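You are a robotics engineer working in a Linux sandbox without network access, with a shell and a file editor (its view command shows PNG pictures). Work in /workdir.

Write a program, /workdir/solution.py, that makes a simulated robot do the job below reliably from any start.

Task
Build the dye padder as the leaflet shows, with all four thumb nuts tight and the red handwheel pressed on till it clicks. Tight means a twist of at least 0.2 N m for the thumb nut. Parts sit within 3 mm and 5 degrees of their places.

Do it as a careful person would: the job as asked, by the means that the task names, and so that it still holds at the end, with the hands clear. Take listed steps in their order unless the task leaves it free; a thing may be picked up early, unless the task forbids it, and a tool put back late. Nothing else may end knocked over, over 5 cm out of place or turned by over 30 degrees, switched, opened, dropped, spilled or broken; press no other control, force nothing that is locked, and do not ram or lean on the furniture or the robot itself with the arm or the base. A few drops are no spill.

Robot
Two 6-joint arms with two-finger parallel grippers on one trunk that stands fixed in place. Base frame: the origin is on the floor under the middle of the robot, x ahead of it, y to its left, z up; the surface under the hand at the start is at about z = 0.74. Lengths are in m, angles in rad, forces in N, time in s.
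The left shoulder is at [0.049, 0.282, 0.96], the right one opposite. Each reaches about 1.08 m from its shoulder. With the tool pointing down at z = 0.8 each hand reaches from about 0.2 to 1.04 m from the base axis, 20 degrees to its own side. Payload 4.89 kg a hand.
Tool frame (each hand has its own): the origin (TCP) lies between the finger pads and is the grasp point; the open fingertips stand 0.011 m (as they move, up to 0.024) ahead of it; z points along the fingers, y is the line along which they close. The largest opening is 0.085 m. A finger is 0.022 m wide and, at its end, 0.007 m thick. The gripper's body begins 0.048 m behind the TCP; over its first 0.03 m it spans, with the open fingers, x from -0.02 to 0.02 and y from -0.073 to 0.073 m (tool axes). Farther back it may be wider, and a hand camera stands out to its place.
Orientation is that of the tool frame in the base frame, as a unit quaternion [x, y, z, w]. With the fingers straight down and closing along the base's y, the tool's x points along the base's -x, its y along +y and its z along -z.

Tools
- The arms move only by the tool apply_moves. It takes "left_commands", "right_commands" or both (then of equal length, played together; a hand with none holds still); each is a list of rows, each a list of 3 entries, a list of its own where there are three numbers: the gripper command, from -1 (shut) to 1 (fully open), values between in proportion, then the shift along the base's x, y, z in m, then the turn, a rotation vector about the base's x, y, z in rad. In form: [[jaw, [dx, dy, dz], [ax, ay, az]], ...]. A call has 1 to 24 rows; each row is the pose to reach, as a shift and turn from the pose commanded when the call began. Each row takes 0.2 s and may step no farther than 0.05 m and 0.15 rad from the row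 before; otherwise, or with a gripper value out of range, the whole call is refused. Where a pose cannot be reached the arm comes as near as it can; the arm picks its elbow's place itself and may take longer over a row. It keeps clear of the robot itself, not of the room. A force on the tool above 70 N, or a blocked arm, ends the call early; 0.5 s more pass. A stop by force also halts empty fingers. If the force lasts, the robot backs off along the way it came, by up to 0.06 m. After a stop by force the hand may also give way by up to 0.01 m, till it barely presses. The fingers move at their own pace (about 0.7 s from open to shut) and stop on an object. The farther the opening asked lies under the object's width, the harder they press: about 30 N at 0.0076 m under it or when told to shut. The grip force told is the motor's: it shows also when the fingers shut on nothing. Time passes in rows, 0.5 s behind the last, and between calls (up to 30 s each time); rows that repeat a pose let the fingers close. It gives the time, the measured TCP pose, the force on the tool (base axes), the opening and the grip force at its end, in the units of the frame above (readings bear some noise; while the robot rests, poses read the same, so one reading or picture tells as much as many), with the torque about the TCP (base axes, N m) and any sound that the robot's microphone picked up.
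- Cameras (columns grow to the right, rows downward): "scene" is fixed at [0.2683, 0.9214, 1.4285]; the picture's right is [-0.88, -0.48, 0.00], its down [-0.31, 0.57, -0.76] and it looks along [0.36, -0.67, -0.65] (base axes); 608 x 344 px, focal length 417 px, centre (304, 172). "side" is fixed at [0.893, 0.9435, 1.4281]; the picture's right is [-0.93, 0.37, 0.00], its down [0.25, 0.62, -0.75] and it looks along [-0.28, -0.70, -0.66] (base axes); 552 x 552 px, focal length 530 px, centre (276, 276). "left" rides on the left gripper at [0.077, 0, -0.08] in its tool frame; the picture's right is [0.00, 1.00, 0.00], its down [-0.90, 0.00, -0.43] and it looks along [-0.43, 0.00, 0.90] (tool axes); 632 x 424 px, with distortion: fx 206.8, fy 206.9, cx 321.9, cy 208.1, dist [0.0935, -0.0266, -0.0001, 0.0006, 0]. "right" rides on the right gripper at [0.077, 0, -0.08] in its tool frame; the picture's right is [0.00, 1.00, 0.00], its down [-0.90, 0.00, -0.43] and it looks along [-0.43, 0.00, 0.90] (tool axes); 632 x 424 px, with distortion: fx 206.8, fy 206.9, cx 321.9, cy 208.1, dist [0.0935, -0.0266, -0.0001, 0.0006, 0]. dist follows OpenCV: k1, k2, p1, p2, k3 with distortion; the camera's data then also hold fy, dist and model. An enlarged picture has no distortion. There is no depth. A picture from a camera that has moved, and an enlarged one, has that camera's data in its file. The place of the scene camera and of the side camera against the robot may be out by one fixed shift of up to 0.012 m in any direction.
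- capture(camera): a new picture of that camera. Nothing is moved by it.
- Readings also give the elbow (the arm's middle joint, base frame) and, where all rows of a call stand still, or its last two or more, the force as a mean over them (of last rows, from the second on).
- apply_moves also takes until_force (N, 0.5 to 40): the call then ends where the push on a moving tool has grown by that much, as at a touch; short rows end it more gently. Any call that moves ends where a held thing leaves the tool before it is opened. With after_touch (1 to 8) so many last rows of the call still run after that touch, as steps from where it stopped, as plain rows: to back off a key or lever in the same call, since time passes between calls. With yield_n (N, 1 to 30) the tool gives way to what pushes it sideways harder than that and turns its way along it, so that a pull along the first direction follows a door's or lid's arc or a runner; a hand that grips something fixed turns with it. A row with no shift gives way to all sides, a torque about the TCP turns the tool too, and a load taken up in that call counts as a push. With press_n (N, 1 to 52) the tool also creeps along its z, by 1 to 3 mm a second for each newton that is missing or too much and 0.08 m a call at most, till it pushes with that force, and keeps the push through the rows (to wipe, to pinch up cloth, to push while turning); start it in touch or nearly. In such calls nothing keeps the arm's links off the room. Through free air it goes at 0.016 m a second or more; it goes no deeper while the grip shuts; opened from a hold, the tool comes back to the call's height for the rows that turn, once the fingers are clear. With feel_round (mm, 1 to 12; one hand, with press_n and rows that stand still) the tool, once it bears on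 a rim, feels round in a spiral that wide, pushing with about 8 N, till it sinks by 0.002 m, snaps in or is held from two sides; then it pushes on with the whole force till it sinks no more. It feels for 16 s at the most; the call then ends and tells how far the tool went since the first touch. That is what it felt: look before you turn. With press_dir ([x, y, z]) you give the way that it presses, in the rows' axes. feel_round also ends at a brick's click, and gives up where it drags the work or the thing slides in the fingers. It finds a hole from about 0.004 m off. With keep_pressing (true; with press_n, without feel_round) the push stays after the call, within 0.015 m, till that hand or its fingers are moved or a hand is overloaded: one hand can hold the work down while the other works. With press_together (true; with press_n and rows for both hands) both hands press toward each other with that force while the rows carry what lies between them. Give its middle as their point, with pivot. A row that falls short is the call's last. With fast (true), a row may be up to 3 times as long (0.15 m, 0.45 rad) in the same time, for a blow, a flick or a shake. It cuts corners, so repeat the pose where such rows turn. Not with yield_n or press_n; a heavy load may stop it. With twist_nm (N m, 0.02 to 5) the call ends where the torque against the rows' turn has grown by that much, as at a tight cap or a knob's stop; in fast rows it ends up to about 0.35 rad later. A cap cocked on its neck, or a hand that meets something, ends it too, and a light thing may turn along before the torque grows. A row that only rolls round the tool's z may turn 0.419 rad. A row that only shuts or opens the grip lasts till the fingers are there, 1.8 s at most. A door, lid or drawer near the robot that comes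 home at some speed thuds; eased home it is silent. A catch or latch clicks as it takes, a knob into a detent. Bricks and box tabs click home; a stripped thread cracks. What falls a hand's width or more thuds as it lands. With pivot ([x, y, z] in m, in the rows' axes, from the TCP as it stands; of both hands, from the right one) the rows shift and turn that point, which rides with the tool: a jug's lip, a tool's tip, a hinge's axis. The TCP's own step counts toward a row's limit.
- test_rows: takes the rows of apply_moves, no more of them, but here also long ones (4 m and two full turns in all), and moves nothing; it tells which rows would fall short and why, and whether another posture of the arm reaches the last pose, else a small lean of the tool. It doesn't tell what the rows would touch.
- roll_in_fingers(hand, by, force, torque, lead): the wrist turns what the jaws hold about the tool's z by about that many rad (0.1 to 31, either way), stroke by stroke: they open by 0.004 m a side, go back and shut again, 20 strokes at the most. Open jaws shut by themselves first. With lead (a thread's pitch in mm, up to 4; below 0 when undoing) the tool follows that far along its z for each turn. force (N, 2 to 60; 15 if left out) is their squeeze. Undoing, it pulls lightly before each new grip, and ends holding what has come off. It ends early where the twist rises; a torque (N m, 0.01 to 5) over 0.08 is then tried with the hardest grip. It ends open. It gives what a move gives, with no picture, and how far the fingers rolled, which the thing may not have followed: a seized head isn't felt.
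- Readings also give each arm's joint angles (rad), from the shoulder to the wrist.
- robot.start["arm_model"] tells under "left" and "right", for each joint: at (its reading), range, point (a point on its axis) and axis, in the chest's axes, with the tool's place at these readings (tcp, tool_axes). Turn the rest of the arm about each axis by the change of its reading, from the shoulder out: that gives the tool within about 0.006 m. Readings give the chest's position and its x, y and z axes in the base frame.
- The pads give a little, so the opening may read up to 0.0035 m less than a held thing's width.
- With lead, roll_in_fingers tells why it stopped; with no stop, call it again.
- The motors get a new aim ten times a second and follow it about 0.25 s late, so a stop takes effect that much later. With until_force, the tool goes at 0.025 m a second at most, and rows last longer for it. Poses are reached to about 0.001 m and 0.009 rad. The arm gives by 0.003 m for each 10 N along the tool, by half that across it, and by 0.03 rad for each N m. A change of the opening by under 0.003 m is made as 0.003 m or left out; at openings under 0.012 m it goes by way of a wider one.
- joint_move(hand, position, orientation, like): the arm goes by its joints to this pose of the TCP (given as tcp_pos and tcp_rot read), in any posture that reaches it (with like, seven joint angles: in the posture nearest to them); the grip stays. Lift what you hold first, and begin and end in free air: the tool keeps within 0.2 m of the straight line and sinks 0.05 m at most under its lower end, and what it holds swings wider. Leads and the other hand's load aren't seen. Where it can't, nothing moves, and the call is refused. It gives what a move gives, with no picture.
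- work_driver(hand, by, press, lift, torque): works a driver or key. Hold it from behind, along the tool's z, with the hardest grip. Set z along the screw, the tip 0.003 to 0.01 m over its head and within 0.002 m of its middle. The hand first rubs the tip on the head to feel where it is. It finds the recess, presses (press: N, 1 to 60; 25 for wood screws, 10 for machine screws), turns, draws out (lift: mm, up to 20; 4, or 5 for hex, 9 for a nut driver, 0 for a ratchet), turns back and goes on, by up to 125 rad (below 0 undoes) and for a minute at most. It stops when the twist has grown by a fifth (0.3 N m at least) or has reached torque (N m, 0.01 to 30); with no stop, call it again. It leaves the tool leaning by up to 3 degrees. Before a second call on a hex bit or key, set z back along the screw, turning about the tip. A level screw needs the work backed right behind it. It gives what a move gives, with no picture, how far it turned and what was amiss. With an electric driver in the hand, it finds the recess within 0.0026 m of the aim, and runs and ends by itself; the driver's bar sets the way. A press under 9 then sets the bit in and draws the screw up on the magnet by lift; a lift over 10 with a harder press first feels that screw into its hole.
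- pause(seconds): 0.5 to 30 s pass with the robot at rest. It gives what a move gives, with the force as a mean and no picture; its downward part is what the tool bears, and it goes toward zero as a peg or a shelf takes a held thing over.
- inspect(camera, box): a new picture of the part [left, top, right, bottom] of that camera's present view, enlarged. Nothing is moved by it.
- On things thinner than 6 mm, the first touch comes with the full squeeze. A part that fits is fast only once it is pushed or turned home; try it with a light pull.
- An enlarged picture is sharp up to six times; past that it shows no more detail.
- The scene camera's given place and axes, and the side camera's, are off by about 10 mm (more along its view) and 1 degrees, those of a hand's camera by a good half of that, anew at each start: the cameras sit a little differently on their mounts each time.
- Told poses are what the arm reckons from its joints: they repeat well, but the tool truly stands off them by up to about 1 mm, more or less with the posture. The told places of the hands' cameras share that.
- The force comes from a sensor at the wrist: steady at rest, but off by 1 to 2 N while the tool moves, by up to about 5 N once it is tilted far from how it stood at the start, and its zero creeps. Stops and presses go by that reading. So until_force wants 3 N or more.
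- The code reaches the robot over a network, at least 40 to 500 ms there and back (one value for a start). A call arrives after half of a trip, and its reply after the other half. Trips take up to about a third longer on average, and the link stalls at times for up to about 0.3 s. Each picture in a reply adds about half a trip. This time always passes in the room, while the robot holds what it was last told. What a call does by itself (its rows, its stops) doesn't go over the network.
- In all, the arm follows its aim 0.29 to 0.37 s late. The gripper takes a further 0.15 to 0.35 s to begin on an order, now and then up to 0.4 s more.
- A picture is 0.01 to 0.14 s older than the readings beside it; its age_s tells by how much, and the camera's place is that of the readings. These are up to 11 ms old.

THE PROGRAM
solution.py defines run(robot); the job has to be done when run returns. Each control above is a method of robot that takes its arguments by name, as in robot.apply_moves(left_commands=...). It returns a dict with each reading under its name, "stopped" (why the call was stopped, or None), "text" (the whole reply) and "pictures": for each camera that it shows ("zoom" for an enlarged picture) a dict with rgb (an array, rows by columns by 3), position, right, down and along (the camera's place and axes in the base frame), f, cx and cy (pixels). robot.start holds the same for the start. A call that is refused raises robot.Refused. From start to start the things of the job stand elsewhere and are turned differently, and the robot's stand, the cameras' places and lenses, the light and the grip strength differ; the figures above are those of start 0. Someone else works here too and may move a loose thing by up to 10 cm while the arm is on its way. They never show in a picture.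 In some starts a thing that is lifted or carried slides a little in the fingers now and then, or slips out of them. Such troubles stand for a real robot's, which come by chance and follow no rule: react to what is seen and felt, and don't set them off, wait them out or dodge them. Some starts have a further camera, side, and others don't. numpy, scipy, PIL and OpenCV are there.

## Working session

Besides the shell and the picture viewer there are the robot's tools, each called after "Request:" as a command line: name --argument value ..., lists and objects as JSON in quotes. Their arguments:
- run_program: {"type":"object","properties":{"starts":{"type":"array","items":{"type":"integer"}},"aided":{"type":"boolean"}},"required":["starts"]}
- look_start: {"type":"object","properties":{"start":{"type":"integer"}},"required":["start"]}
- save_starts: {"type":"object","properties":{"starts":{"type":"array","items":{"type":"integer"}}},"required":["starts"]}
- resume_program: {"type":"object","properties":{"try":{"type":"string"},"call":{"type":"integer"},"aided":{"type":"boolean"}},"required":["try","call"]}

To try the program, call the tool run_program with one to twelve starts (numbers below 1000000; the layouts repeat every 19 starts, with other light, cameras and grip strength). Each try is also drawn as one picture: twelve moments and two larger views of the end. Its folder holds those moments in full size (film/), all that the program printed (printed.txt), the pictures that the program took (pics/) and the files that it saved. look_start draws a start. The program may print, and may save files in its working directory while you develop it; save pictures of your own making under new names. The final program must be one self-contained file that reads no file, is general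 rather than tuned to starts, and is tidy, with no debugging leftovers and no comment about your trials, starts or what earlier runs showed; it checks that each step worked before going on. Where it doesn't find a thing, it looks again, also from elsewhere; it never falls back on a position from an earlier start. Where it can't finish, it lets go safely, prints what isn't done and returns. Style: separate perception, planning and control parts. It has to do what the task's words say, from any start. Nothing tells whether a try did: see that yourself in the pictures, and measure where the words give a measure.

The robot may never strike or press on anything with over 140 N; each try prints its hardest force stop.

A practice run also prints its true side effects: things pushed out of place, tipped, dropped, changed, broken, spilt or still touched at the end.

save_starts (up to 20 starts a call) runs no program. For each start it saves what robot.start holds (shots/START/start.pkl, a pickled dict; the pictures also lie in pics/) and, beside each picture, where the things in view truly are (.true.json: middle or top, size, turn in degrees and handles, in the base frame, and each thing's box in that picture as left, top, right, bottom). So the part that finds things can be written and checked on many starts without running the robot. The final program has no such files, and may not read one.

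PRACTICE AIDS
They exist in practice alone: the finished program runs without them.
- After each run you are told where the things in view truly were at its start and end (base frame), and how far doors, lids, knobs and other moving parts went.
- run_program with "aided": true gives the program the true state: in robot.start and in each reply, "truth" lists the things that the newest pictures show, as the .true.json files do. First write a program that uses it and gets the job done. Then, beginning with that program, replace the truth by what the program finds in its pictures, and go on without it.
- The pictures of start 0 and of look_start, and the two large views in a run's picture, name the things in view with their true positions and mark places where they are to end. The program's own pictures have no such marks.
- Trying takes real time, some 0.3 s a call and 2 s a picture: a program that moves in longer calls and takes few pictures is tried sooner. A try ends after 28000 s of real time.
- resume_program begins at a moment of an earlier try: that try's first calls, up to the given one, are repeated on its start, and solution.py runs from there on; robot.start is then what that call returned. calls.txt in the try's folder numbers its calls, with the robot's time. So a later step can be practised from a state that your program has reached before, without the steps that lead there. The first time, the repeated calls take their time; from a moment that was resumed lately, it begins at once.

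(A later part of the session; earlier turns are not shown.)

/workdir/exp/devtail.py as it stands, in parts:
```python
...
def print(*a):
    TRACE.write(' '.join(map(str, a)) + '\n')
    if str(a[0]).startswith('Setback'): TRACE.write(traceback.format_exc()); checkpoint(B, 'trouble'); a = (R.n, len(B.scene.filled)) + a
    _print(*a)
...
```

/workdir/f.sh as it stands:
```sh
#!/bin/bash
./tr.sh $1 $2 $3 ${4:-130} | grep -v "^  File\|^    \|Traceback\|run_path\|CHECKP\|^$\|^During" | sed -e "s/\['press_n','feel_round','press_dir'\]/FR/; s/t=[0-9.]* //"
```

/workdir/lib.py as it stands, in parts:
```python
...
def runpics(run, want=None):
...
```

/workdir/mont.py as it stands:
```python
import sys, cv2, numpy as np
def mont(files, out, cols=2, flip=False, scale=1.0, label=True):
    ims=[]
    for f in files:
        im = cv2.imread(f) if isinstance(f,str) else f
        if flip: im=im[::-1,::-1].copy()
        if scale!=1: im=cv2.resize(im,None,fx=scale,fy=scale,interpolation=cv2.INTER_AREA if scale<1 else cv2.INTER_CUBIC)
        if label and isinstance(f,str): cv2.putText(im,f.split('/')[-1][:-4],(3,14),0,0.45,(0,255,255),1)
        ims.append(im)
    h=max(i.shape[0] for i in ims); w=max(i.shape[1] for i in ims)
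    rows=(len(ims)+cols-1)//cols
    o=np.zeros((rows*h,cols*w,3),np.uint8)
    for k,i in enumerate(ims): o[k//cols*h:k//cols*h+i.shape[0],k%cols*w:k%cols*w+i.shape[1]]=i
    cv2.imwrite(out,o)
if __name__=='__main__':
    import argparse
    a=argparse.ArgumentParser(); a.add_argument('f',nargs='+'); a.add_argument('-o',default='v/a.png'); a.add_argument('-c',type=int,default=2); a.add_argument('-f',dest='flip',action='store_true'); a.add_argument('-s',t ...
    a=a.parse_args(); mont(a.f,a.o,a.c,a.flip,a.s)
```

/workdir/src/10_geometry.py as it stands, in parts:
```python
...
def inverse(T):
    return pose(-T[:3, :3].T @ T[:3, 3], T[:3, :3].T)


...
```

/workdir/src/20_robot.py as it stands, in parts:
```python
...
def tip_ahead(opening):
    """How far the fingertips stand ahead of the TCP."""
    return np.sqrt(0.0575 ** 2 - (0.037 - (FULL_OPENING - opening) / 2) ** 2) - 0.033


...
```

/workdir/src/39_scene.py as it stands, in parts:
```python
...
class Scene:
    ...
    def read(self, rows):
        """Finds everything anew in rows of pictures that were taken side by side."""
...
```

```bash
cd /workdir && cat src/38_find.py; cat lib.py; cat t20.py; ls runs/022 runs/022/* | head -60
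```

```text
# ---------------------------------------------------------------------------------------------
# Perception: finding things on the table
# ---------------------------------------------------------------------------------------------

MAP_CORNER, MAP_CELL, MAP_SHAPE = np.array([0.15, -0.6, TABLE_Z]), 2.5 * MM, (400, 620)
MAP_POINTS = MAP_CORNER + MAP_CELL * np.moveaxis(np.indices(MAP_SHAPE + (1,))[..., 0], 0, -1)
GOOD_SCORE, SURE_SCORE = 0.5, 0.6
LEAFLET_HEIGHT = 0.275
SEARCH_ORDER = [[TROUGH], [ORANGE_ROLLER], [BLACK_ROLLER], [DOUBLE_BLOCK], [CAP_BLOCK], [WHEEL], [BOTTOM_BLOCK],
                [BUFFER, NUT]]
LOOKALIKES = {"black": BASE, "orange": TROUGH, "yellow": ORANGE_ROLLER}


def map_cells(points):
    cells = np.rint((points[..., :2] - MAP_CORNER[:2]) / MAP_CELL).astype(int)
    return np.clip(cells[..., 0], 0, MAP_SHAPE[0] - 1), np.clip(cells[..., 1], 0, MAP_SHAPE[1] - 1)


def stereo_points(first, second):
    """Points on what two pictures show whose cameras stood side by side along y."""
    first, second = sorted((first, second), key=lambda p: p.eye[1])
    cell, shape = 1.25 * MM, (480, 760)
    corner = np.r_[first.eye[:2] - [0.15, 0.45], TABLE_Z]
    (a, a_seen), (b, b_seen) = (p.plan_view(p.rgb, corner, cell, shape) for p in (first, second))
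    a, b = (np.clip(128 + 900 * grain(image, 0.7, 6), 0, 255).astype(np.uint8) for image in (a, b))
    matcher = cv2.StereoSGBM_create(-64, 240, 7, P1=400, P2=3200, disp12MaxDiff=1, preFilterCap=31, uniquenessRatio=12,
                                    speckleWindowSize=60, speckleRange=1, mode=cv2.STEREO_SGBM_MODE_SGBM_3WAY)
    slip = matcher.compute(a, b) / 16
    i, j = np.nonzero((slip > -50) & a_seen)
    shared = b_seen[i, np.clip(np.rint(j - slip[i, j]).astype(int), 0, shape[1] - 1)]
    i, j = i[shared], j[shared]
    ground = corner + cell * np.c_[i, j, 0 * i]
    rise = slip[i, j] * cell / (second.eye[1] - first.eye[1] + slip[i, j] * cell)
    return ground + (first.eye - ground) * rise[:, None]


def height_map(pairs):
    """The height of each map cell that at least two pairs of pictures agree on; zero where they do not."""
    layers = np.zeros((len(pairs),) + MAP_SHAPE, np.float32)
    for layer, pair in zip(layers, pairs):
        points = stereo_points(*pair)
        np.maximum.at(layer, map_cells(points), points[:, 2])
    layers = -np.sort(-layers, axis=0)
    return np.take_along_axis(layers, np.maximum((layers > 0).sum(0) // 2, 1)[None], axis=0)[0]


def best_views(pictures, point, count=6):
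    """A few of the pictures that show the point, from ways as different as can be."""
    pictures = [p for p in pictures if p.covers(p.project(point), 10)]
    sights = np.reshape([unit(p.eye - point) for p in pictures], (-1, 3))
    chosen = list(np.argsort(-sights[:, 2])[:1])
    while len(chosen) < min(count, len(pictures)):
        chosen.append(np.argmin((sights @ sights[chosen].T).max(1) - 0.1 * sights[:, 2]))
    return [pictures[n] for n in dict.fromkeys(chosen)]


def colour_votes(pictures, shares, height):
    """For each map cell at that height: the part of the pictures showing it that have the colour there."""
    total, count = np.zeros(MAP_SHAPE, np.float32), np.zeros(MAP_SHAPE, np.float32)
    for picture, share in zip(pictures, shares):
        values, seen = picture.plan_view(share, MAP_CORNER + height * EZ, MAP_CELL, MAP_SHAPE)
        total += values * seen
        count += seen
    return total / np.maximum(count, 2)


class EdgeView:
    """The edges of one colour that a picture shows round a point, laid on the level plane through that point."""

    def __init__(self, picture, colour, middle, radius):
        self.eye, self.corner, size = picture.eye, middle - [radius, radius, 0], int(2 * radius / MM)
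        blur = 0.4 * MM * picture.f / np.linalg.norm(picture.eye - middle)
        view, seen = picture.plan_view(cv2.GaussianBlur(picture.rgb, (0, 0), blur), self.corner, MM, (size, size))
        tones = (view / picture.white).astype(np.float32)
        x, y = (cv2.Sobel(np.log(tones + 0.15), -1, *order, scale=0.25) for order in ((0, 1), (1, 0)))
        field = np.dstack([dot(x, x) - dot(y, y), 2 * dot(x, y)]) / (dot(x, x) + dot(y, y) + 0.15 ** 2)[..., None]
        near = cv2.dilate(colour_share(tones, colour).astype(np.float32), np.ones((5, 5))) if colour else 1
        field *= (seen * (0.3 + 0.7 * near))[..., None]
        self.field = cv2.GaussianBlur(field, (0, 0), 1.1).view(np.complex64)[..., 0]

    def likeness(self, thing, shifts):
        """How well the thing's outline lies on the edges after each of the level shifts."""
        points, across, _ = thing.kind.shape.outline(apply(inverse(thing.pose), self.eye))
        few = slice(None, None, len(points) // 70 + 1)
        sights = apply(thing.pose, points[few]) - self.eye
        along = np.cross(across[few] @ thing.pose[:3, :3].T, sights)
        along -= sights * along[:, 2:] / sights[:, 2:]
        scale = (self.corner[2] - self.eye[2]) / sights[:, 2:]
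        cells = np.rint(((self.eye - self.corner)[:2] + scale * (sights[:, :2] + shifts[:, None])) / MM).astype(int)
        cells = np.clip(cells, 0, len(self.field) - 1)
        return -(self.field[cells[..., 0], cells[..., 1]] @ np.exp(-2j * heading(along.T))).real / len(sights)


def hunt(kind, spots, pictures, screens):
    """Things of a kind that may lie with their middle over one of the spots, in any of the ways that they can."""
    middle = np.r_[spots.mean(0), TABLE_Z + 0.02]
    pictures, shifts = best_views(pictures, middle), spots - middle[:2]
    views = [EdgeView(p, kind.colour, middle, np.abs(shifts).max() + kind.shape.radius + 0.05) for p in pictures[:4]]
    floors = {floor_at(spot, screens)[2] for spot in spots[::len(spots) // 12 + 1]}
    options = []
    for rest in kind.rests:
        turns = 1 if kind.is_round and abs(rest[2, 2]) > 0.99 else max(24, 2 * int(kind.shape.radius / MM))
        ways = []
        for floor, yaw in itertools.product(floors, np.arange(turns) * 2 * np.pi / turns):
            axes = rot(yaw * EZ) @ rest
            place = np.r_[middle[:2] - (axes @ kind.shape.middle)[:2], floor - (kind.shape.hull @ rest[2]).min()]
            thing = Thing(kind, pose(place, axes))
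            if yaw < 3.14 or len(both_ways(thing)) > 1:
                likeness = sum(view.likeness(thing, shifts) for view in views) + 0 * shifts[:, 0]
                ways.append((likeness.max(), Thing(kind, shifted(thing.pose, np.r_[shifts[likeness.argmax()], 0]))))
        options += sorted(ways, key=lambda way: -way[0])[:2]
    enough = 0.6 * max(likeness for likeness, _ in options)
    fits = [fit(thing, pictures, screens, leeway=kind.leeway) for likeness, thing in options if likeness > enough]
    return [thing for thing in fits if thing.score > GOOD_SCORE and is_possible(thing, screens)]


def both_ways(thing):
    """The thing as it is and, unless that looks the same, turned half round the vertical."""
    turned = Thing(thing.kind, nudged(thing.pose, np.r_[0, 0, 0, np.pi * EZ]))
    return [thing] if turned.misfit(thing.pose)[1] < 0.3 else [thing, turned]


def is_possible(thing, others):
    """Whether the thing rests near the table, in full view, without reaching into it or into another thing."""
    shape = thing.kind.shape
    if not -4 * MM < thing.hull()[:, 2].min() - TABLE_Z < 30 * MM or thing.seen < 0.35 or thing.weakest < 0.3:
        return False
    return all(min(thing.gap(other, 0), other.distance(thing.middle()) - shape.half.min()) > -3.5 * MM for other in others)


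def spots_round(thing, radius):
    """A grid of places on the table round the thing's middle."""
    return thing.middle()[:2] + list(itertools.product(np.arange(-radius, radius + MM, 2 * MM), repeat=2))


def explain_blob(kinds, blob, pictures, screens):
    """The things that make up one patch of colour on the map, taken out of it one after the other."""
    found = []
    for _ in range(6):
        depth, fits = cv2.distanceTransform(blob.astype(np.uint8), cv2.DIST_L2, 5) * MAP_CELL, []
        for kind in kinds:
            narrow, middling, wide = np.sort(kind.shape.half)
            spots = MAP_POINTS[depth > 0.5 * (middling if len(kind.rests) == 1 else narrow)][:, :2]
            if len(spots) and blob.sum() * MAP_CELL ** 2 > 1.2 * narrow * wide:
                fits += hunt(kind, spots[::len(spots) // 900 + 1], pictures, screens + found)
        if not fits:
            break
        found.append(max(fits, key=score_of))
        blob = ndimage.binary_opening(blob & ~footprint(found[-1:], 4 * MM))
    return found


def find_coloured(kinds, pictures, region, screens):
    """Things of the given kinds, all of one colour, within a region of the map."""
    colour = kinds[0].colour
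    shares = [p.colour_share(colour) for p in pictures]
    votes = np.max([colour_votes(pictures, shares, height * MM) for height in (12, 30)], axis=0)
    patches = ndimage.binary_fill_holes(ndimage.binary_closing((votes > 0.5) & region, iterations=2))
    taken = footprint([t for t in screens if t.kind.colour == colour or t.kind is LOOKALIKES.get(colour)], 8 * MM)
    labels, count = ndimage.label(ndimage.binary_opening(patches & ~taken))
    found = []
    for number in range(1, count + 1):
        found += explain_blob(kinds, labels == number, pictures, screens + found)
    return found


def edge_field(pictures, height):
    """For each map cell at that height: the strength of its edge, with twice the edge's angle as its phase."""
    total, count = np.zeros(MAP_SHAPE + (2,), np.float32), np.zeros(MAP_SHAPE, np.float32)
    for picture in pictures:
        covered = np.argwhere(picture.covers(picture.project(MAP_POINTS[::8, ::8] + height * EZ))) * 8
        if len(covered) < 50:
            continue
        window = tuple(slice(low, high) for low, high in zip(covered.min(0), covered.max(0)))
        rows, columns = count[window].shape
        grey = np.log(cv2.cvtColor(picture.rgb, cv2.COLOR_RGB2GRAY).astype(np.float32) + 20)
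        view, seen = picture.plan_view(grey, MAP_POINTS[window][0, 0] + [-MAP_CELL / 4, -MAP_CELL / 4, height],
                                       MAP_CELL / 2, (2 * rows, 2 * columns))
        x, y = cv2.Sobel(view, -1, 0, 1, scale=0.25), cv2.Sobel(view, -1, 1, 0, scale=0.25)
        field = np.dstack([x * x - y * y, 2 * x * y]) / (x * x + y * y + 0.06 ** 2)[..., None]
        total[window] += cv2.resize(field, (columns, rows), interpolation=cv2.INTER_AREA) * seen[::2, ::2, None]
        count[window] += seen[::2, ::2]
    return cv2.GaussianBlur(total / np.maximum(count, 2)[..., None], (0, 0), 0.7).view(np.complex64)[..., 0]


def floor_at(spot, things):
    """The point over a spot of the table on which something would lie there."""
    column = np.r_[spot[:2], TABLE_Z] + np.arange(20)[:, None] * MM * EZ
    solid = [n for thing in things for n in np.flatnonzero(thing.distance(column) < 0.5 * MM)]
    return column[max(solid, default=0)]


def edge_pattern(kind):
    """Where a level thing has edges, seen from above: places, the ways across them, and their weights."""
    if kind.is_round:
        radius, _, half = kind.shape.half
        along, aside = np.meshgrid(np.arange(-half - 0.02, half + 0.02, MAP_CELL), np.arange(-5, 6) * radius / 2)
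        weights = np.where((np.abs(along) < half) & (np.abs(aside) < 1.6 * radius), 1.0, -0.7)
        return np.c_[along.ravel(), aside.ravel(), 0 * along.ravel()], np.full(along.size, np.pi / 2), weights.ravel()
    points, across, _ = kind.shape.outline(10 * EZ)
    low = np.abs(points[:, 2] - np.median(points[:, 2])) < 7 * MM
    return points[low], heading(across[low].T), np.ones(low.sum())


def edge_guesses(kind, height, pictures, region, screens, count):
    """The likeliest poses, each with its weight, of a level thing whose outline is that high over the table."""
    points, angles, weights = edge_pattern(kind)
    spectrum = fft.fft2(edge_field(pictures, height) * (region & ~known_edges(screens)))
    best, best_yaw = np.zeros(MAP_SHAPE, np.float32), np.zeros(MAP_SHAPE)
    for yaw in np.arange(0, np.pi if len(kind.alike) > 1 else 2 * np.pi, 3 * MM / kind.shape.radius):
        cells = np.rint(points @ rot(yaw * EZ).T / MAP_CELL).astype(int)
        template = np.zeros(MAP_SHAPE, np.complex64)
        np.add.at(template, (cells[:, 0], cells[:, 1]), weights * np.exp(2j * (angles + yaw)))
        likeness = fft.ifft2(spectrum * fft.fft2(template).conj()).real
        best_yaw[likeness > best] = yaw
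        best = np.maximum(best, likeness)
    best *= region
    peaks = np.argwhere((best == ndimage.maximum_filter(best, 7)) & (best > 0.3 * best.max()))
    for i, j in sorted(peaks.tolist(), key=lambda cell: -best[tuple(cell)])[:count]:
        place = floor_at(MAP_POINTS[i, j], screens) - (kind.shape.hull @ kind.rests[0][2]).min() * EZ
        yield best[i, j], Thing(kind, pose(place, rot(best_yaw[i, j] * EZ) @ kind.rests[0]))


def find_plates(kind, height, pictures, region, screens):
    """Things of a flat kind that stand on the table, best first."""
    fits = [(weight, fit(way, best_views(pictures, way.position, 8), screens, (5, 3, 2), FLAT))
            for weight, guess in edge_guesses(kind, height, pictures, region, screens, 5) for way in both_ways(guess)]
    found = []
    for _, thing in sorted(fits, key=lambda pair: -pair[0] * pair[1].score):
        if thing.score > 0.8 * GOOD_SCORE and is_possible(thing, screens + found):
            found.append(thing)
    return found


def find_bar(pictures, region, screens):
    """The dip bar, which has no colour of its own, as a list of one or none."""
    bars = [bar for _, guess in edge_guesses(BAR, 0.012, pictures, region, screens, 6)
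            for bar in hunt(BAR, spots_round(guess, 0.01), pictures, screens)]
    return sorted(bars, key=lambda bar: bar.score + bar.weakest)[-1:]


def find_leaflet(heights):
    """The heights of the leaflet's board and of the room behind it; zero elsewhere."""
    tall = heights > TABLE_Z + 0.055
    labels, count = ndimage.label(ndimage.binary_closing(tall, iterations=2))
    widths = [window[1].stop - window[1].start for window in ndimage.find_objects(labels)]
    if not count or max(widths) * MAP_CELL < 0.25:
        return np.zeros(MAP_SHAPE)
    board = tall & (labels == 1 + np.argmax(widths))
    x, y, z = *MAP_POINTS[board][:, :2].T, heights[board] - TABLE_Z
    plane = least_squares(lambda c: c[0] + c[1] * y + c[2] * z - x, [x.min(), 0, 0.5], loss="cauchy", f_scale=2 * MM)
    left, right = np.percentile(y[np.abs(plane.fun) < 3 * MM], [99.5, 0.5])
    rise = (MAP_POINTS[..., 0] - plane.x[0] - plane.x[1] * MAP_POINTS[..., 1]) / plane.x[2]
    behind = (rise > 0) & (np.abs(MAP_POINTS[..., 1] - (left + right) / 2) < (left - right) / 2 + 5 * MM)
    return behind * (TABLE_Z + np.minimum(rise, LEAFLET_HEIGHT))


def table_top(heights):
    """The map cells that the table covers."""
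    low = (heights > TABLE_Z - 4 * MM) & (heights < TABLE_Z + 0.04)
    labels, _ = ndimage.label(ndimage.binary_opening(low, iterations=2))
    sizes = np.bincount(labels.ravel())
    bare = (labels > 0) & (sizes[labels] * MAP_CELL ** 2 > 0.02)
    if not bare.any():
        raise Trouble("the table is not to be seen")
    outline = cv2.convexHull(cv2.findNonZero(bare.astype(np.uint8)))
    return ~within(cv2.fillConvexPoly(np.zeros(MAP_SHAPE, np.uint8), outline, 1) == 0, 12 * MM)


def find_parts(kinds, pictures, region, known):
    """The parts of those kinds that lie in the region, beside the known things."""
    found = []
    for group in SEARCH_ORDER:
        if kinds.intersection(group):
            found += find_coloured(group, pictures, region, known + found)
    if BAR in kinds:
        found += find_bar(pictures, region, known + found)
    return sorted(found, key=lambda thing: -thing.score)


def within(cells, margin):
    return cv2.distanceTransform((cells == 0).astype(np.uint8), cv2.DIST_L2, 5) * MAP_CELL <= margin


def footprint(things, margin=0.0):
    """The map cells under the things."""
    covered = np.zeros(MAP_SHAPE, np.uint8)
    for thing in things:
        cells = np.column_stack(map_cells(thing.hull())[::-1]).astype(np.int32)
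        cv2.fillConvexPoly(covered, cv2.convexHull(cells), 1)
    return within(covered, margin)


def known_edges(things):
    """The map cells whose edges the things account for."""
    covered = footprint([thing for thing in things if thing.kind.colour and thing.kind is not TROUGH])
    for thing in things:
        covered[map_cells(thing.hull())] = True
    return within(covered, 7 * MM)
import glob, time, pickle, json, sys
from mont import mont
import numpy as np, cv2
def _load(g, upto='99'):
    for f in sorted(glob.glob('/workdir/src/[0-9]*.py')):
        if f.split('/')[-1][:2] <= upto: exec(compile(open(f).read(), f, 'exec'), g)
_load(globals())
np.set_printoptions(precision=2, suppress=True, linewidth=200)
def loadlog(d):
    L = pickle.load(open(d + '/log.pkl', 'rb'))
    for p in L: p['rgb'] = cv2.imdecode(p['rgb'], 1)
    return L
def truth(s):
    return json.load(open(f'/workdir/shots/{s % 19}/pics/000_scene.true.json'))['things']
def pictures(run, s, tag=None, cal=None):
    L = loadlog(f'/workdir/runs/{run}_start{s}'); cal = cal or pickle.load(open(f'/workdir/cal{run}.pkl', 'rb')); out = []
    white = {h: np.median([np.median(p['rgb'].reshape(-1, 3), 0) for p in L if p['tag'] == 'cal' and p['hand'] == h], 0) for h in ('left', 'right')}
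    for p in L:
        if tag is None or p['tag'] == tag:
            M = cal[s, p['hand']]
            if M.shape != (4, 4): M = CAMERA_MOUNT @ pose(M[:3], rot(M[3:6]))
            q = Picture(p, M, white[p['hand']], p['width']); q.tag = p['tag']; q.hand = p['hand']; out.append(q)
    return out
def overlay(p, things, screens=(), k=2, crop=True, gamma=0.8, pad=12):
    im = cv2.resize(np.clip(255 * (p.rgb[:, :, ::-1] / 255.) ** gamma, 0, 255).astype(np.uint8), None, fx=k, fy=k, interpolation=cv2.INTER_CUBIC); U = []
    for t in things:
        X, _, b, _ = visible_outline(p, t, screens); u = (p.project(X) + .5) * k - .5; U.append(u)
        for (x, y), bb in zip(u, b): cv2.circle(im, (int(x * 8), int(y * 8)), 8, (255, 0, 255) if bb else (255, 255, 0), -1, cv2.LINE_AA, 3)
    U = np.concatenate(U) if U else []
    if crop and len(U):
        lo = np.maximum(U.min(0) - pad * k, 0).astype(int); hi = (U.max(0) + pad * k).astype(int); im = im[lo[1]:hi[1], lo[0]:hi[0]]
    return im.copy()
def tile(ims, out, W=1600, H=None):
    if H: ims = [cv2.resize(i, None, fx=H / i.shape[0], fy=H / i.shape[0], interpolation=cv2.INTER_AREA if H < i.shape[0] else cv2.INTER_CUBIC) for i in ims]
    rows = [[]]
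    for i in ims:
        i = i[:, :W]
        if sum(j.shape[1] + 2 for j in rows[-1]) + i.shape[1] > W: rows.append([])
        rows[-1].append(i)
    rows = [r for r in rows if r]
    o = np.zeros((sum(max(i.shape[0] for i in r) + 2 for r in rows), max(sum(i.shape[1] + 2 for i in r) for r in rows), 3), np.uint8); y = 0
    for r in rows:
        x = 0
        for i in r: o[y:y + i.shape[0], x:x + i.shape[1]] = i; x += i.shape[1] + 2
        y += max(i.shape[0] for i in r) + 2
    cv2.imwrite(out, o)
def label(im, text):
    cv2.putText(im, text, (2, 11), 0, .42, (0, 0, 0), 3); cv2.putText(im, text, (2, 11), 0, .42, (0, 255, 255), 1); return im
KINDS={k.name:k for k in PARTS+[BASE,TRAY,PEG_TRAY,SADDLE_TRAY]}
def save_scene(sc,f):
    enc=lambda t:(t.kind.name,t.pose,t.score)
    pickle.dump(dict(table=sc.table,ground=sc.ground.astype(np.float32),base=enc(sc.base),trays=[enc(t) for t in sc.trays],loose=[enc(t) for t in sc.loose],n=len(sc.filled)),open(f,'wb'))
def load_scene(f):
    d=pickle.load(open(f,'rb')); sc=Scene()
    def dec(e): t=Thing(KINDS[e[0]],e[1]); t.score=e[2]; return t
    sc.table=d['table']; sc.ground=d['ground']; sc.high_ground=highest_around(sc.ground,.05); sc.base=dec(d['base']); sc.trays=[dec(e) for e in d['trays']]; sc.loose=[dec(e) for e in d['loose']]; sc.filled=LEAFLET[:d['n']]
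    return sc
def dec(e):
    if not e: return None
    t=Thing(KINDS[e[0]],e[1]); t.score=e[2]; return t
def runpics(run, want=None):
    f=open(f'/workdir/runs/{run}/pics.pkl','rb'); out=[]
    while True:
        try: d=pickle.load(f)
        except Exception: return out
        if want and not want(d): continue
        d['rgb']=cv2.imdecode(d['rgb'],1); p=Picture(d,d['mount'],d['white'],d['width'])
        p.tags,p.hand,p.call,p.held=d['tags'],d['hand'],d['call'],dec(d['held']); sc=p.scene=Scene(); s=d['scene']
        sc.base=dec(s['base']); sc.trays=[dec(e) for e in s['trays']]; sc.loose=[dec(e) for e in s['loose']]; sc.filled=LEAFLET[:s['n']]
        p.carried=p.held and Thing(p.held.kind,p.tool@p.held.pose); out.append(p)
def load_ck(run, n):
    f=f'/workdir/runs/{run}/ck{n}.pkl'; d=pickle.load(open(f,'rb')); return load_scene(f), d['hands']
def show(T): return f"{T[:3,3]} lean {np.degrees(lean_and_yaw(T)[0][:2])} yaw {np.degrees(lean_and_yaw(T)[1]):.0f}"
from lib import *
run=sys.argv[1]; calls=list(map(int,sys.argv[2:]))
P=runpics(run,lambda d: d['call'] in calls)
ims=[]
for p in P:
    sc=p.scene
    th=[p.carried] if p.held else []
    if p.held: th=[fit(p.carried,[p],(),(4,2,1),IN_HAND,p.tool[:3,:3])]
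    ims.append(label(overlay(p,th+sc.things(),sc.things()*0,k=1,crop=False),f'{p.call} {p.tags[2]}'))
    print(p.call,p.tool[:3,3],np.degrees(lean_and_yaw(p.tool)[0]),p.opening, p.held and inverse(p.held.pose)[:3,3]*1000)
tile(ims,'v/a.png',1900)ls: cannot access 'runs/022': No such file or directory
ls: cannot access 'runs/022/*': No such file or directory
```

```bash
cd /workdir && ls runs | grep 022; ls runs/022_start194 | head -70 | tr '\n' ' '; ls runs/022_start194/film; cat tr.sh; ./f.sh 022_start194 600 660 150
```

```text
022_start190
022_start191
022_start192
022_start193
022_start194
022_start197
022_start200
022_start201
022_start203
022_start205
022_start206
022_start207
calls.txt ck1074.pkl ck1080.pkl ck114.pkl ck1160.pkl ck1166.pkl ck1246.pkl ck1252.pkl ck156.pkl ck187.pkl ck217.pkl ck248.pkl ck280.pkl ck310.pkl ck340.pkl ck374.pkl ck405.pkl ck466.pkl ck494.pkl ck523.pkl ck552.pkl ck581.pkl ck610.pkl ck624.pkl ck705.pkl ck761.pkl ck796.pkl ck901.pkl ck907.pkl ck988.pkl ck994.pkl film film.png lens.pkl pics pics.pkl printed.txt solution.py trace.txt 00_0s.png
01_52s.png
02_114s.png
03_217s.png
04_342s.png
05_530s.png
06_811s.png
07_1002s.png
08_1236s.png
09_1643s.png
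10_2206s.png
11_2585s.png
#!/bin/bash
# tr.sh RUN FROM TO : compact trace
awk -v a=$2 -v b=$3 '/^[0-9]+ /{n=$1} n>=a && n<=b' runs/$1/trace.txt | grep -v " inspect " | sed -e 's/apply_moves //; s/real [0-9.]* //; s/\[\] //; s/'"\['until_force'\]"'/uf/; s/, /,/g' | cut -c1-${4:-170}
600 left 6 uf F[-0.2,0.2,-0.4] M[0.0,-0.09,0.03] w0.0181 g6.0 p[0.5456,0.0124,0.8985]  
  held spring buffer 0.86 seen 0.67 moved [-0.1 -0.1  0.   1.1  0.3 -0. ]
SLIDE True
602 left 1 F[-0.4,0.0,-0.3] M[0.05,-0.08,0.02] w0.0256 g0.0 p[0.5456,0.0124,0.8985]  
603 left 4 F[-0.2,0.0,-0.7] M[0.02,-0.07,0.03] w0.0256 g0.0 p[0.5456,0.0123,0.94]  
604 left 1 F[-0.3,-0.1,-0.9] M[0.02,-0.08,0.02] w0.0847 g0.0 p[0.5456,0.0123,0.9399]  
605 left 4 F[-0.9,0.1,-0.4] M[0.0,-0.16,0.02] w0.0847 g0.0 p[0.6319,0.041,0.9209]  
607 left 3 F[-0.3,0.1,-0.3] M[0.01,-0.07,0.01] w0.0847 g0.0 p[0.5512,0.0085,0.9185]  
609 left 3 F[-0.3,0.5,-0.6] M[-0.06,-0.07,0.02] w0.0847 g0.0 p[0.5711,-0.0762,0.9203]  
  refit_base base 0.80 seen 0.38 moved [ 0.  -0.  -0.2 -0.   0.   0.6]
SEATED 13 spring buffer 0.89 seen 0.85 [-0.2 -0.2  1.6] 1.6 mm 0.3 deg
611 left 18 F[-0.5,-0.2,-0.7] M[0.05,-0.1,0.02] w0.0847 g0.0 p[0.3199,0.6205,1.0798]  
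612 right 19 F[0.0,-1.2,1.4] M[0.17,-0.02,0.01] w0.0851 g0.0 p[0.8628,-0.0886,0.8182]  
614 right 3 F[0.0,-1.2,1.1] M[0.19,0.0,0.03] w0.0851 g0.1 p[0.8174,-0.163,0.815]  
616 right 3 F[-0.3,-1.7,1.3] M[0.24,-0.04,0.04] w0.0851 g0.0 p[0.8845,-0.2193,0.8181]  
  refind thumb nut 0.82 seen 1.00 moved [  0.4  -0.2   0.6 -14.4  -8.3  -8.6]
  refind thumb nut 0.47 seen 1.00 moved [  0.9  -0.3  -1.5 499.2 -80.6 107. ]
  refind thumb nut 0.82 seen 1.00 moved [-0.  -0.  -0.  -1.   2.8  3. ]
618 right 1 F[0.5,-1.4,1.0] M[0.21,0.08,0.03] w0.034 g0.1 p[0.8844,-0.2189,0.8181]  
619 right 22 F[0.6,-1.4,1.8] M[0.01,0.08,0.03] w0.034 g0.1 p[0.8135,-0.1962,0.8052]  
620 right 14 uf F[0.2,-1.1,1.6] M[-0.03,0.04,0.01] w0.034 g0.0 p[0.8132,-0.1754,0.7712]  
621 right 1 F[0.4,-1.1,1.4] M[-0.02,0.06,0.03] w0.0253 g35.4 p[0.8132,-0.1755,0.7712]  
622 right 2 F[0.6,-1.1,1.5] M[-0.03,0.08,0.04] w0.0253 g35.8 p[0.8132,-0.1755,0.7712]  
623 right 6 F[0.3,-1.1,0.4] M[0.04,0.04,0.0] w0.0253 g35.7 p[0.813,-0.1753,0.8114]  
624 right 24 F[0.1,-1.1,1.9] M[0.11,0.1,0.08] w0.0 g28.9 p[0.4869,-0.1374,0.8102] {'stopped': 'stopped in row 24 (right hand): the held thing
Setback: the thumb nut slipped out of the fingers.
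625 right 14 F[0.2,-1.1,0.9] M[0.16,0.04,0.02] w0.0 g29.3 p[0.3196,-0.6197,1.0805]  
626 left 8 F[-0.6,-0.1,-0.8] M[0.05,-0.13,0.01] w0.0847 g0.1 p[0.477,0.8413,1.0295]  
628 left 4 F[-0.7,0.4,-0.6] M[-0.02,-0.13,0.02] w0.0847 g0.1 p[0.4767,0.7409,1.0297]  
630 left 4 F[-0.6,0.4,-0.5] M[-0.02,-0.1,0.04] w0.0847 g0.0 p[0.4768,0.6409,1.0298]  
632 left 4 F[-0.4,0.1,-0.8] M[0.01,-0.09,0.04] w0.0847 g0.2 p[0.4769,0.5401,1.0288]  
634 left 4 F[-0.4,0.4,-0.6] M[-0.04,-0.07,0.0] w0.0847 g0.0 p[0.4771,0.4406,1.0304]  
636 left 4 F[-0.6,0.0,-0.8] M[0.0,-0.11,0.02] w0.0847 g0.1 p[0.4764,0.3411,1.0298]  
638 left 4 F[-0.5,0.6,-0.5] M[-0.06,-0.1,0.03] w0.0847 g0.0 p[0.477,0.2399,1.0298]  
640 left 6 F[-0.7,-0.4,-0.2] M[0.08,-0.14,0.02] w0.0847 g0.0 p[0.667,0.241,1.0297]  
642 left 4 F[-0.6,-0.3,-0.9] M[0.04,-0.13,0.02] w0.0847 g0.1 p[0.6663,0.3405,1.0298]  
644 left 4 F[-0.9,-0.5,-0.4] M[0.1,-0.16,0.01] w0.0847 g0.1 p[0.6669,0.4417,1.0297]  
646 left 4 F[-0.3,-0.6,-0.5] M[0.12,-0.1,0.04] w0.0847 g0.0 p[0.6668,0.5407,1.0295]  
648 left 4 F[-0.5,-0.4,-0.5] M[0.07,-0.12,0.01] w0.0847 g0.0 p[0.6666,0.6407,1.0298]  
650 left 4 F[-0.2,0.0,-0.7] M[0.03,-0.1,0.03] w0.0847 g0.0 p[0.6666,0.7401,1.0301]  
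652 left 4 F[-0.7,-0.5,-0.4] M[0.09,-0.13,0.01] w0.0847 g0.0 p[0.6671,0.8411,1.0296]  
654 left 5 F[-0.8,0.0,-0.3] M[0.0,-0.17,-0.02] w0.0847 g0.1 p[0.8064,0.8407,1.0559]  
656 left 4 F[-0.4,-0.5,0.0] M[0.09,-0.12,0.02] w0.0847 g0.0 p[0.8073,0.7405,1.0557]  
658 left 4 F[-0.6,-0.1,-0.1] M[0.03,-0.14,-0.03] w0.0847 g0.1 p[0.8068,0.6404,1.0565]  
660 left 4 F[-0.7,-0.1,-0.4] M[0.02,-0.17,-0.01] w0.0847 g0.1 p[0.8064,0.5406,1.056]  
```

```bash
cd /workdir && grep -h "FOUND\|Setback\|SEATED 1[4-8]" runs/022_start194/trace.txt | cut -c1-330; echo; grep -h "FOUND\|Setback\|SEATED 1[4-8]" runs/022_start207/trace.txt | cut -c1-330 | tail -n +2; echo;  grep -h "FOUND\|Setback\|SEATED 1[4-8]" runs/022_start201/trace.txt | cut -c1-330 | tail -n +2; cat runs/022_start194/printed.txt | tail -30 | cut -c1-400
```

```text
FOUND base 0.74 (812 305 740); trough 0.86 (899 676 759); cap block 0.85 (881 -135 756); handwheel 0.83 (740 -123 766); thumb nut 0.80 (813 -164 751); dip bar 0.78 (847 502 753); double block 0.77 (878 -35 767); thumb nut 0.77 (804 19 756); double block 0.77 (877 15 767); thumb nut 0.76 (643 71 752); spring buffer 0.76 (667 1 75
Setback: the thumb nut slipped out of the fingers.
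FOUND base 0.53 (522 104 740); handwheel 0.83 (741 -123 766); thumb nut 0.81 (643 71 751); thumb nut 0.75 (804 19 757); thumb nut 0.75 (498 -102 744); thumb nut 0.69 (637 -58 752)
SEATED 14 thumb nut 0.77 seen 1.00 [-0.5 -1.6  0.5] 1.7 mm 1.5 deg
SEATED 15 thumb nut 0.78 seen 1.00 [-0.5  1.   0.7] 1.4 mm 1.5 deg
SEATED 16 thumb nut 0.83 seen 1.00 [ 1.   0.6 -0.2] 1.2 mm 1.5 deg
Setback: no thumb nut is to be had.
FOUND base 0.52 (521 105 740); handwheel 0.78 (740 -123 766); thumb nut 0.74 (487 -134 744)
Setback: no thumb nut is to be had.
FOUND base 0.52 (521 104 740); handwheel 0.85 (740 -123 766); thumb nut 0.69 (487 -134 744)
Setback: no thumb nut is to be had.
FOUND base 0.52 (522 104 740); handwheel 0.84 (741 -123 766); thumb nut 0.80 (487 -134 744)
Setback: no thumb nut is to be had.
FOUND base 0.53 (521 105 740); handwheel 0.79 (740 -123 767); thumb nut 0.72 (487 -134 744)
Setback: no thumb nut is to be had.

Setback: the thumb nut slipped out of the fingers.
FOUND base 0.54 (553 86 740); thumb nut 0.83 (821 -19 752); handwheel 0.83 (696 -306 768); thumb nut 0.82 (768 -206 757); thumb nut 0.80 (739 -123 757); thumb nut 0.79 (605 -96 744)
SEATED 14 thumb nut 0.79 seen 1.00 [-0.5  0.5  1.5] 1.7 mm 1.9 deg
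SEATED 15 thumb nut 0.85 seen 1.00 [-1.3  0.4  0.3] 1.3 mm 2.1 deg
SEATED 16 thumb nut 0.84 seen 1.00 [ 1.1 -0.6  0.4] 1.3 mm 1.1 deg
Setback: no thumb nut is to be had.
FOUND base 0.57 (553 86 740); handwheel 0.85 (696 -306 767); thumb nut 0.78 (489 -149 745)
Setback: no thumb nut is to be had.
FOUND base 0.55 (553 86 740); handwheel 0.85 (696 -306 768); thumb nut 0.73 (489 -148 745)
Setback: no thumb nut is to be had.
FOUND base 0.54 (553 86 740); handwheel 0.84 (696 -306 768); thumb nut 0.79 (489 -149 745)
Setback: no thumb nut is to be had.
FOUND base 0.57 (552 86 740); handwheel 0.84 (696 -306 768); thumb nut 0.79 (489 -149 744)
Setback: no thumb nut is to be had.

Setback: the thumb nut slipped out of the fingers.
FOUND base 0.51 (515 185 741); handwheel 0.79 (694 -120 767); thumb nut 0.77 (775 -170 751); thumb nut 0.74 (837 30 757); thumb nut 0.70 (710 81 758); thumb nut 0.66 (498 5 744)
Setback: the thumb nut slipped out of the fingers.
FOUND base 0.50 (516 185 740); thumb nut 0.75 (776 -170 752); handwheel 0.74 (694 -120 768); thumb nut 0.69 (837 30 757); thumb nut 0.68 (498 4 746); thumb nut 0.66 (710 81 758)
SEATED 14 thumb nut 0.77 seen 1.00 [-0.6 -0.3  1.1] 1.3 mm 0.2 deg
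SEATED 15 thumb nut 0.81 seen 1.00 [-0.8 -0.3  1.1] 1.4 mm 1.9 deg
Setback: the thumb nut slipped out of the fingers.
FOUND base 0.50 (516 185 740); handwheel 0.81 (694 -120 767); thumb nut 0.77 (710 81 757); thumb nut 0.72 (497 3 746)
SEATED 16 thumb nut 0.78 seen 1.00 [-0.6 -0.7  0.8] 1.2 mm 2.0 deg
Setback: no thumb nut is to be had.
FOUND base 0.49 (515 185 740); handwheel 0.79 (694 -120 767); thumb nut 0.72 (490 -29 744)
Setback: no thumb nut is to be had.
FOUND base 0.50 (515 185 740); handwheel 0.76 (694 -120 768); thumb nut 0.70 (490 -30 746)
Setback: no thumb nut is to be had.
FOUND base 0.52 (516 185 740); handwheel 0.81 (694 -120 767); thumb nut 0.70 (490 -30 745)
Setback: no thumb nut is to be had.
FOUND base 0.50 (515 185 740); handwheel 0.80 (694 -120 767); thumb nut 0.71 (489 -29 744)
Setback: no thumb nut is to be had.
624 14 Setback: the thumb nut slipped out of the fingers.
907 17 Setback: no thumb nut is to be had.
994 17 Setback: no thumb nut is to be had.
1080 17 Setback: no thumb nut is to be had.
1166 17 Setback: no thumb nut is to be had.
1252 17 Setback: no thumb nut is to be had.
filled 17 calls 1253 robot 2585 real 5630
```

View /workdir/runs/022_start194/film.png

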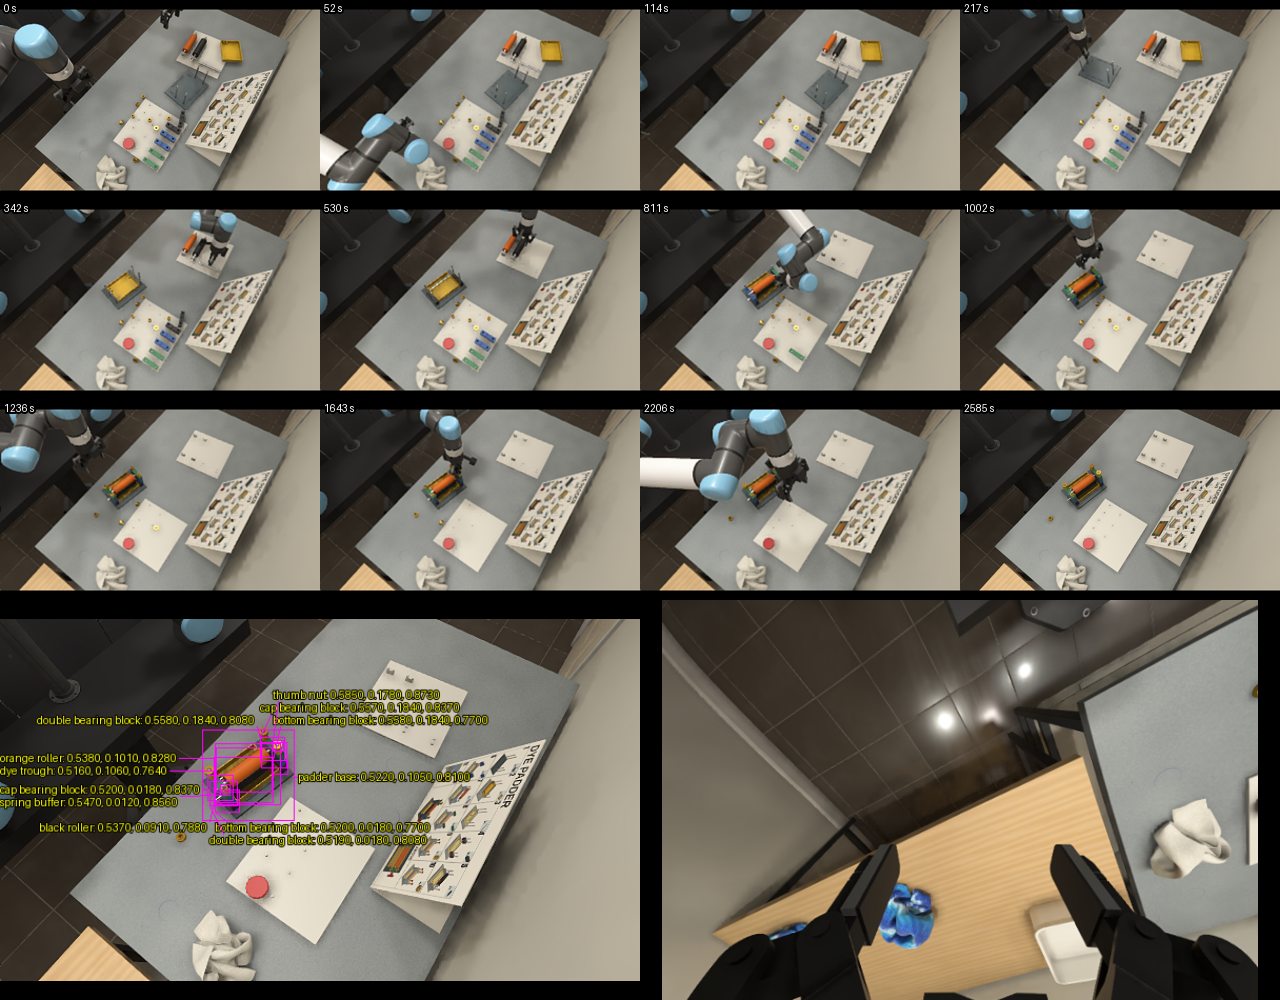

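```bash
cd /workdir && cat > t50.py <<'E'
from lib import *
import re
# all picks of nuts / wheels: pose of the part before the pick, tool, and whether it slipped
for run in sorted(glob.glob('runs/022_start*')):
    L=open(run+'/trace.txt').read().split('\n'); 
    P=runpics(run[5:],lambda d: d['held'] and d['held'][0] in('thumb nut','handwheel'))
    seen=None
    for p in P:
        g=inverse(p.held.pose); key=(p.call//15)
        if seen is not None and p.call-seen<22: seen=p.call; continue
        seen=p.call
        print(run[-3:],p.call,p.held.kind.name,p.tags[3:5],'tcp in part',g[:3,3]*1000,'approach',g[:3,2],'tip',(g[:3,3]+g[:3,2]*tip_ahead(p.opening))*1000)
    for i,l in enumerate(L):
        if 'slipped' in l and l.startswith('Setback'): print('    ',L[i-1][:3],l)
E
python t50.py | cut -c1-190
```

```text
190 576 thumb nut ['insert', 'bring'] tcp in part [-0.    0.   18.55] approach [ 0.  0. -1.] tip [ 0.    0.   -5.49]
190 611 thumb nut ['insert', 'bring'] tcp in part [-0.    0.   18.55] approach [ 0.  0. -1.] tip [ 0.    0.   -5.49]
190 645 thumb nut ['insert', 'bring'] tcp in part [-0.    0.   18.55] approach [ 0.  0. -1.] tip [ 0.    0.   -5.51]
190 680 thumb nut ['insert', 'bring'] tcp in part [-0.    0.   18.55] approach [ 0.  0. -1.] tip [ 0.    0.   -5.51]
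190 716 handwheel ['insert', 'bring'] tcp in part [11.84  0.    0.  ] approach [-1.  0. -0.] tip [-8.34  0.   -0.  ]
191 684 thumb nut ['insert', 'bring'] tcp in part [-0.    0.   18.55] approach [ 0.  0. -1.] tip [ 0.    0.   -5.52]
191 721 thumb nut ['insert', 'bring'] tcp in part [-0.    0.   20.55] approach [ 0.  0. -1.] tip [ 0.   0.  -3.5]
191 756 thumb nut ['insert', 'bring'] tcp in part [-0.    0.   18.55] approach [ 0.  0. -1.] tip [ 0.    0.   -5.47]
191 791 thumb nut ['insert', 'bring'] tcp in part [-0.    0.   18.55] approach [ 0.  0. -1.] tip [ 0.    0.   -5.52]
191 831 handwheel ['insert', 'bring'] tcp in part [2.11 0.   1.22] approach [-0.87  0.   -0.5 ] tip [-15.46   0.    -8.93]
192 616 thumb nut ['insert', 'bring'] tcp in part [-0.    0.   18.55] approach [ 0.  0. -1.] tip [ 0.    0.   -5.48]
192 651 thumb nut ['insert', 'bring'] tcp in part [-0.    0.   18.55] approach [ 0.  0. -1.] tip [ 0.    0.   -5.49]
192 686 thumb nut ['insert', 'bring'] tcp in part [-0.    0.   18.55] approach [ 0.  0. -1.] tip [ 0.    0.   -5.48]
192 721 thumb nut ['insert', 'bring'] tcp in part [-0.    0.   18.55] approach [ 0.  0. -1.] tip [ 0.    0.   -5.49]
192 757 handwheel ['fetch', '<genexpr>'] tcp in part [2.11 0.   1.22] approach [-0.87  0.   -0.5 ] tip [-15.5    0.    -8.95]
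192 977 handwheel ['fetch', '<genexpr>'] tcp in part [  9.64   0.   -16.7 ] approach [-0.5   0.    0.87] tip [-0.47  0.    0.82]
     776 Setback: the handwheel slipped out of the fingers.
     871 Setback: the handwheel slipped out of the fingers.
193 879 thumb nut ['insert', 'bring'] tcp in part [-0.    0.   18.55] approach [ 0.  0. -1.] tip [ 0.   0.  -5.5]
193 914 thumb nut ['insert', 'bring'] tcp in part [-0.    0.   18.55] approach [ 0.  0. -1.] tip [ 0.    0.   -5.52]
193 948 thumb nut ['fetch', '<genexpr>'] tcp in part [-5.53  0.   20.65] approach [ 0.26  0.   -0.97] tip [ 0.7  0.  -2.6]
193 1062 thumb nut ['insert', 'bring'] tcp in part [-0.    0.   18.55] approach [ 0.  0. -1.] tip [ 0.   0.  -5.5]
193 1098 thumb nut ['insert', 'bring'] tcp in part [-0.    0.   18.55] approach [ 0.  0. -1.] tip [ 0.    0.   -5.48]
193 1137 handwheel ['insert', 'bring'] tcp in part [11.84  0.    0.  ] approach [-1.  0. -0.] tip [-8.46  0.   -0.  ]
     303 Setback: the double block slipped out of the fingers.
     772 Setback: the thumb nut slipped out of the fingers.
     967 Setback: the thumb nut slipped out of the fingers.
194 720 thumb nut ['fetch', '<genexpr>'] tcp in part [-10.92   0.    18.92] approach [ 0.5   0.   -0.87] tip [ 1.11  0.   -1.93]
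194 775 thumb nut ['insert', 'bring'] tcp in part [-0.    0.   18.55] approach [ 0.  0. -1.] tip [ 0.    0.   -5.47]
194 810 thumb nut ['fetch', '<genexpr>'] tcp in part [  0.     0.   -22.55] approach [0. 0. 1.] tip [0.  0.  1.5]
194 838 thumb nut ['fetch', '<genexpr>'] tcp in part [16.96  0.    9.79] approach [-0.87  0.   -0.5 ] tip [-3.88  0.   -2.24]
     624 Setback: the thumb nut slipped out of the fingers.
201 617 thumb nut ['fetch', '<genexpr>'] tcp in part [10.92  0.   18.92] approach [-0.5   0.   -0.87] tip [-1.11  0.   -1.93]
201 825 thumb nut ['fetch', '<genexpr>'] tcp in part [-5.53  0.   20.65] approach [ 0.26  0.   -0.97] tip [ 0.7  0.  -2.6]
201 880 thumb nut ['insert', 'bring'] tcp in part [-0.    0.   18.55] approach [ 0.  0. -1.] tip [ 0.    0.   -5.52]
201 1009 thumb nut ['insert', 'bring'] tcp in part [-0.    0.   18.55] approach [ 0.  0. -1.] tip [ 0.   0.  -5.5]
201 1044 thumb nut ['fetch', '<genexpr>'] tcp in part [  0.     0.   -22.55] approach [0. 0. 1.] tip [0.   0.   1.47]
     635 Setback: the thumb nut slipped out of the fingers.
     729 Setback: the thumb nut slipped out of the fingers.
     913 Setback: the thumb nut slipped out of the fingers.
203 596 thumb nut ['insert', 'bring'] tcp in part [-0.    0.   18.55] approach [ 0.  0. -1.] tip [ 0.    0.   -5.47]
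203 633 thumb nut ['insert', 'bring'] tcp in part [-0.    0.   18.55] approach [ 0.  0. -1.] tip [ 0.    0.   -5.47]
203 670 thumb nut ['insert', 'bring'] tcp in part [-0.    0.   18.55] approach [ 0.  0. -1.] tip [ 0.    0.   -5.52]
203 705 thumb nut ['insert', 'bring'] tcp in part [-0.    0.   18.55] approach [ 0.  0. -1.] tip [ 0.    0.   -5.47]
203 741 handwheel ['fetch', '<genexpr>'] tcp in part [7.3  0.   4.22] approach [-0.87  0.   -0.5 ] tip [-10.37   0.    -5.99]
203 763 handwheel ['insert', 'bring'] tcp in part [-15.84   0.    -0.  ] approach [1. 0. 0.] tip [4.49 0.   0.  ]
205 676 thumb nut ['insert', 'bring'] tcp in part [-0.    0.   18.55] approach [ 0.  0. -1.] tip [ 0.    0.   -5.52]
205 713 thumb nut ['insert', 'bring'] tcp in part [-0.    0.   18.55] approach [ 0.  0. -1.] tip [ 0.    0.   -5.47]
205 750 thumb nut ['insert', 'bring'] tcp in part [-0.    0.   18.55] approach [ 0.  0. -1.] tip [ 0.    0.   -5.47]
     758 Setback: the thumb nut slipped out of the fingers.
206 559 thumb nut ['insert', 'bring'] tcp in part [-0.    0.   18.55] approach [ 0.  0. -1.] tip [ 0.    0.   -5.47]
206 680 thumb nut ['insert', 'bring'] tcp in part [-0.    0.   18.55] approach [ 0.  0. -1.] tip [ 0.    0.   -5.47]
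206 715 thumb nut ['insert', 'bring'] tcp in part [-0.    0.   18.55] approach [ 0.  0. -1.] tip [ 0.    0.   -5.49]
206 752 thumb nut ['insert', 'bring'] tcp in part [-0.    0.   18.55] approach [ 0.  0. -1.] tip [ 0.    0.   -5.47]
206 790 handwheel ['insert', 'bring'] tcp in part [2.11 0.   1.22] approach [-0.87  0.   -0.5 ] tip [-15.43   0.    -8.91]
207 680 thumb nut ['fetch', '<genexpr>'] tcp in part [-10.92   0.    18.92] approach [ 0.5   0.   -0.87] tip [ 1.09  0.   -1.89]
207 737 thumb nut ['insert', 'bring'] tcp in part [-0.    0.   18.55] approach [ 0.  0. -1.] tip [ 0.    0.   -5.51]
207 772 thumb nut ['insert', 'bring'] tcp in part [-0.    0.   18.55] approach [ 0.  0. -1.] tip [ 0.    0.   -5.48]
207 809 thumb nut ['fetch', '<genexpr>'] tcp in part [  0.     0.   -22.55] approach [0. 0. 1.] tip [0.   0.   1.48]
     585 Setback: the thumb nut slipped out of the fingers.
```

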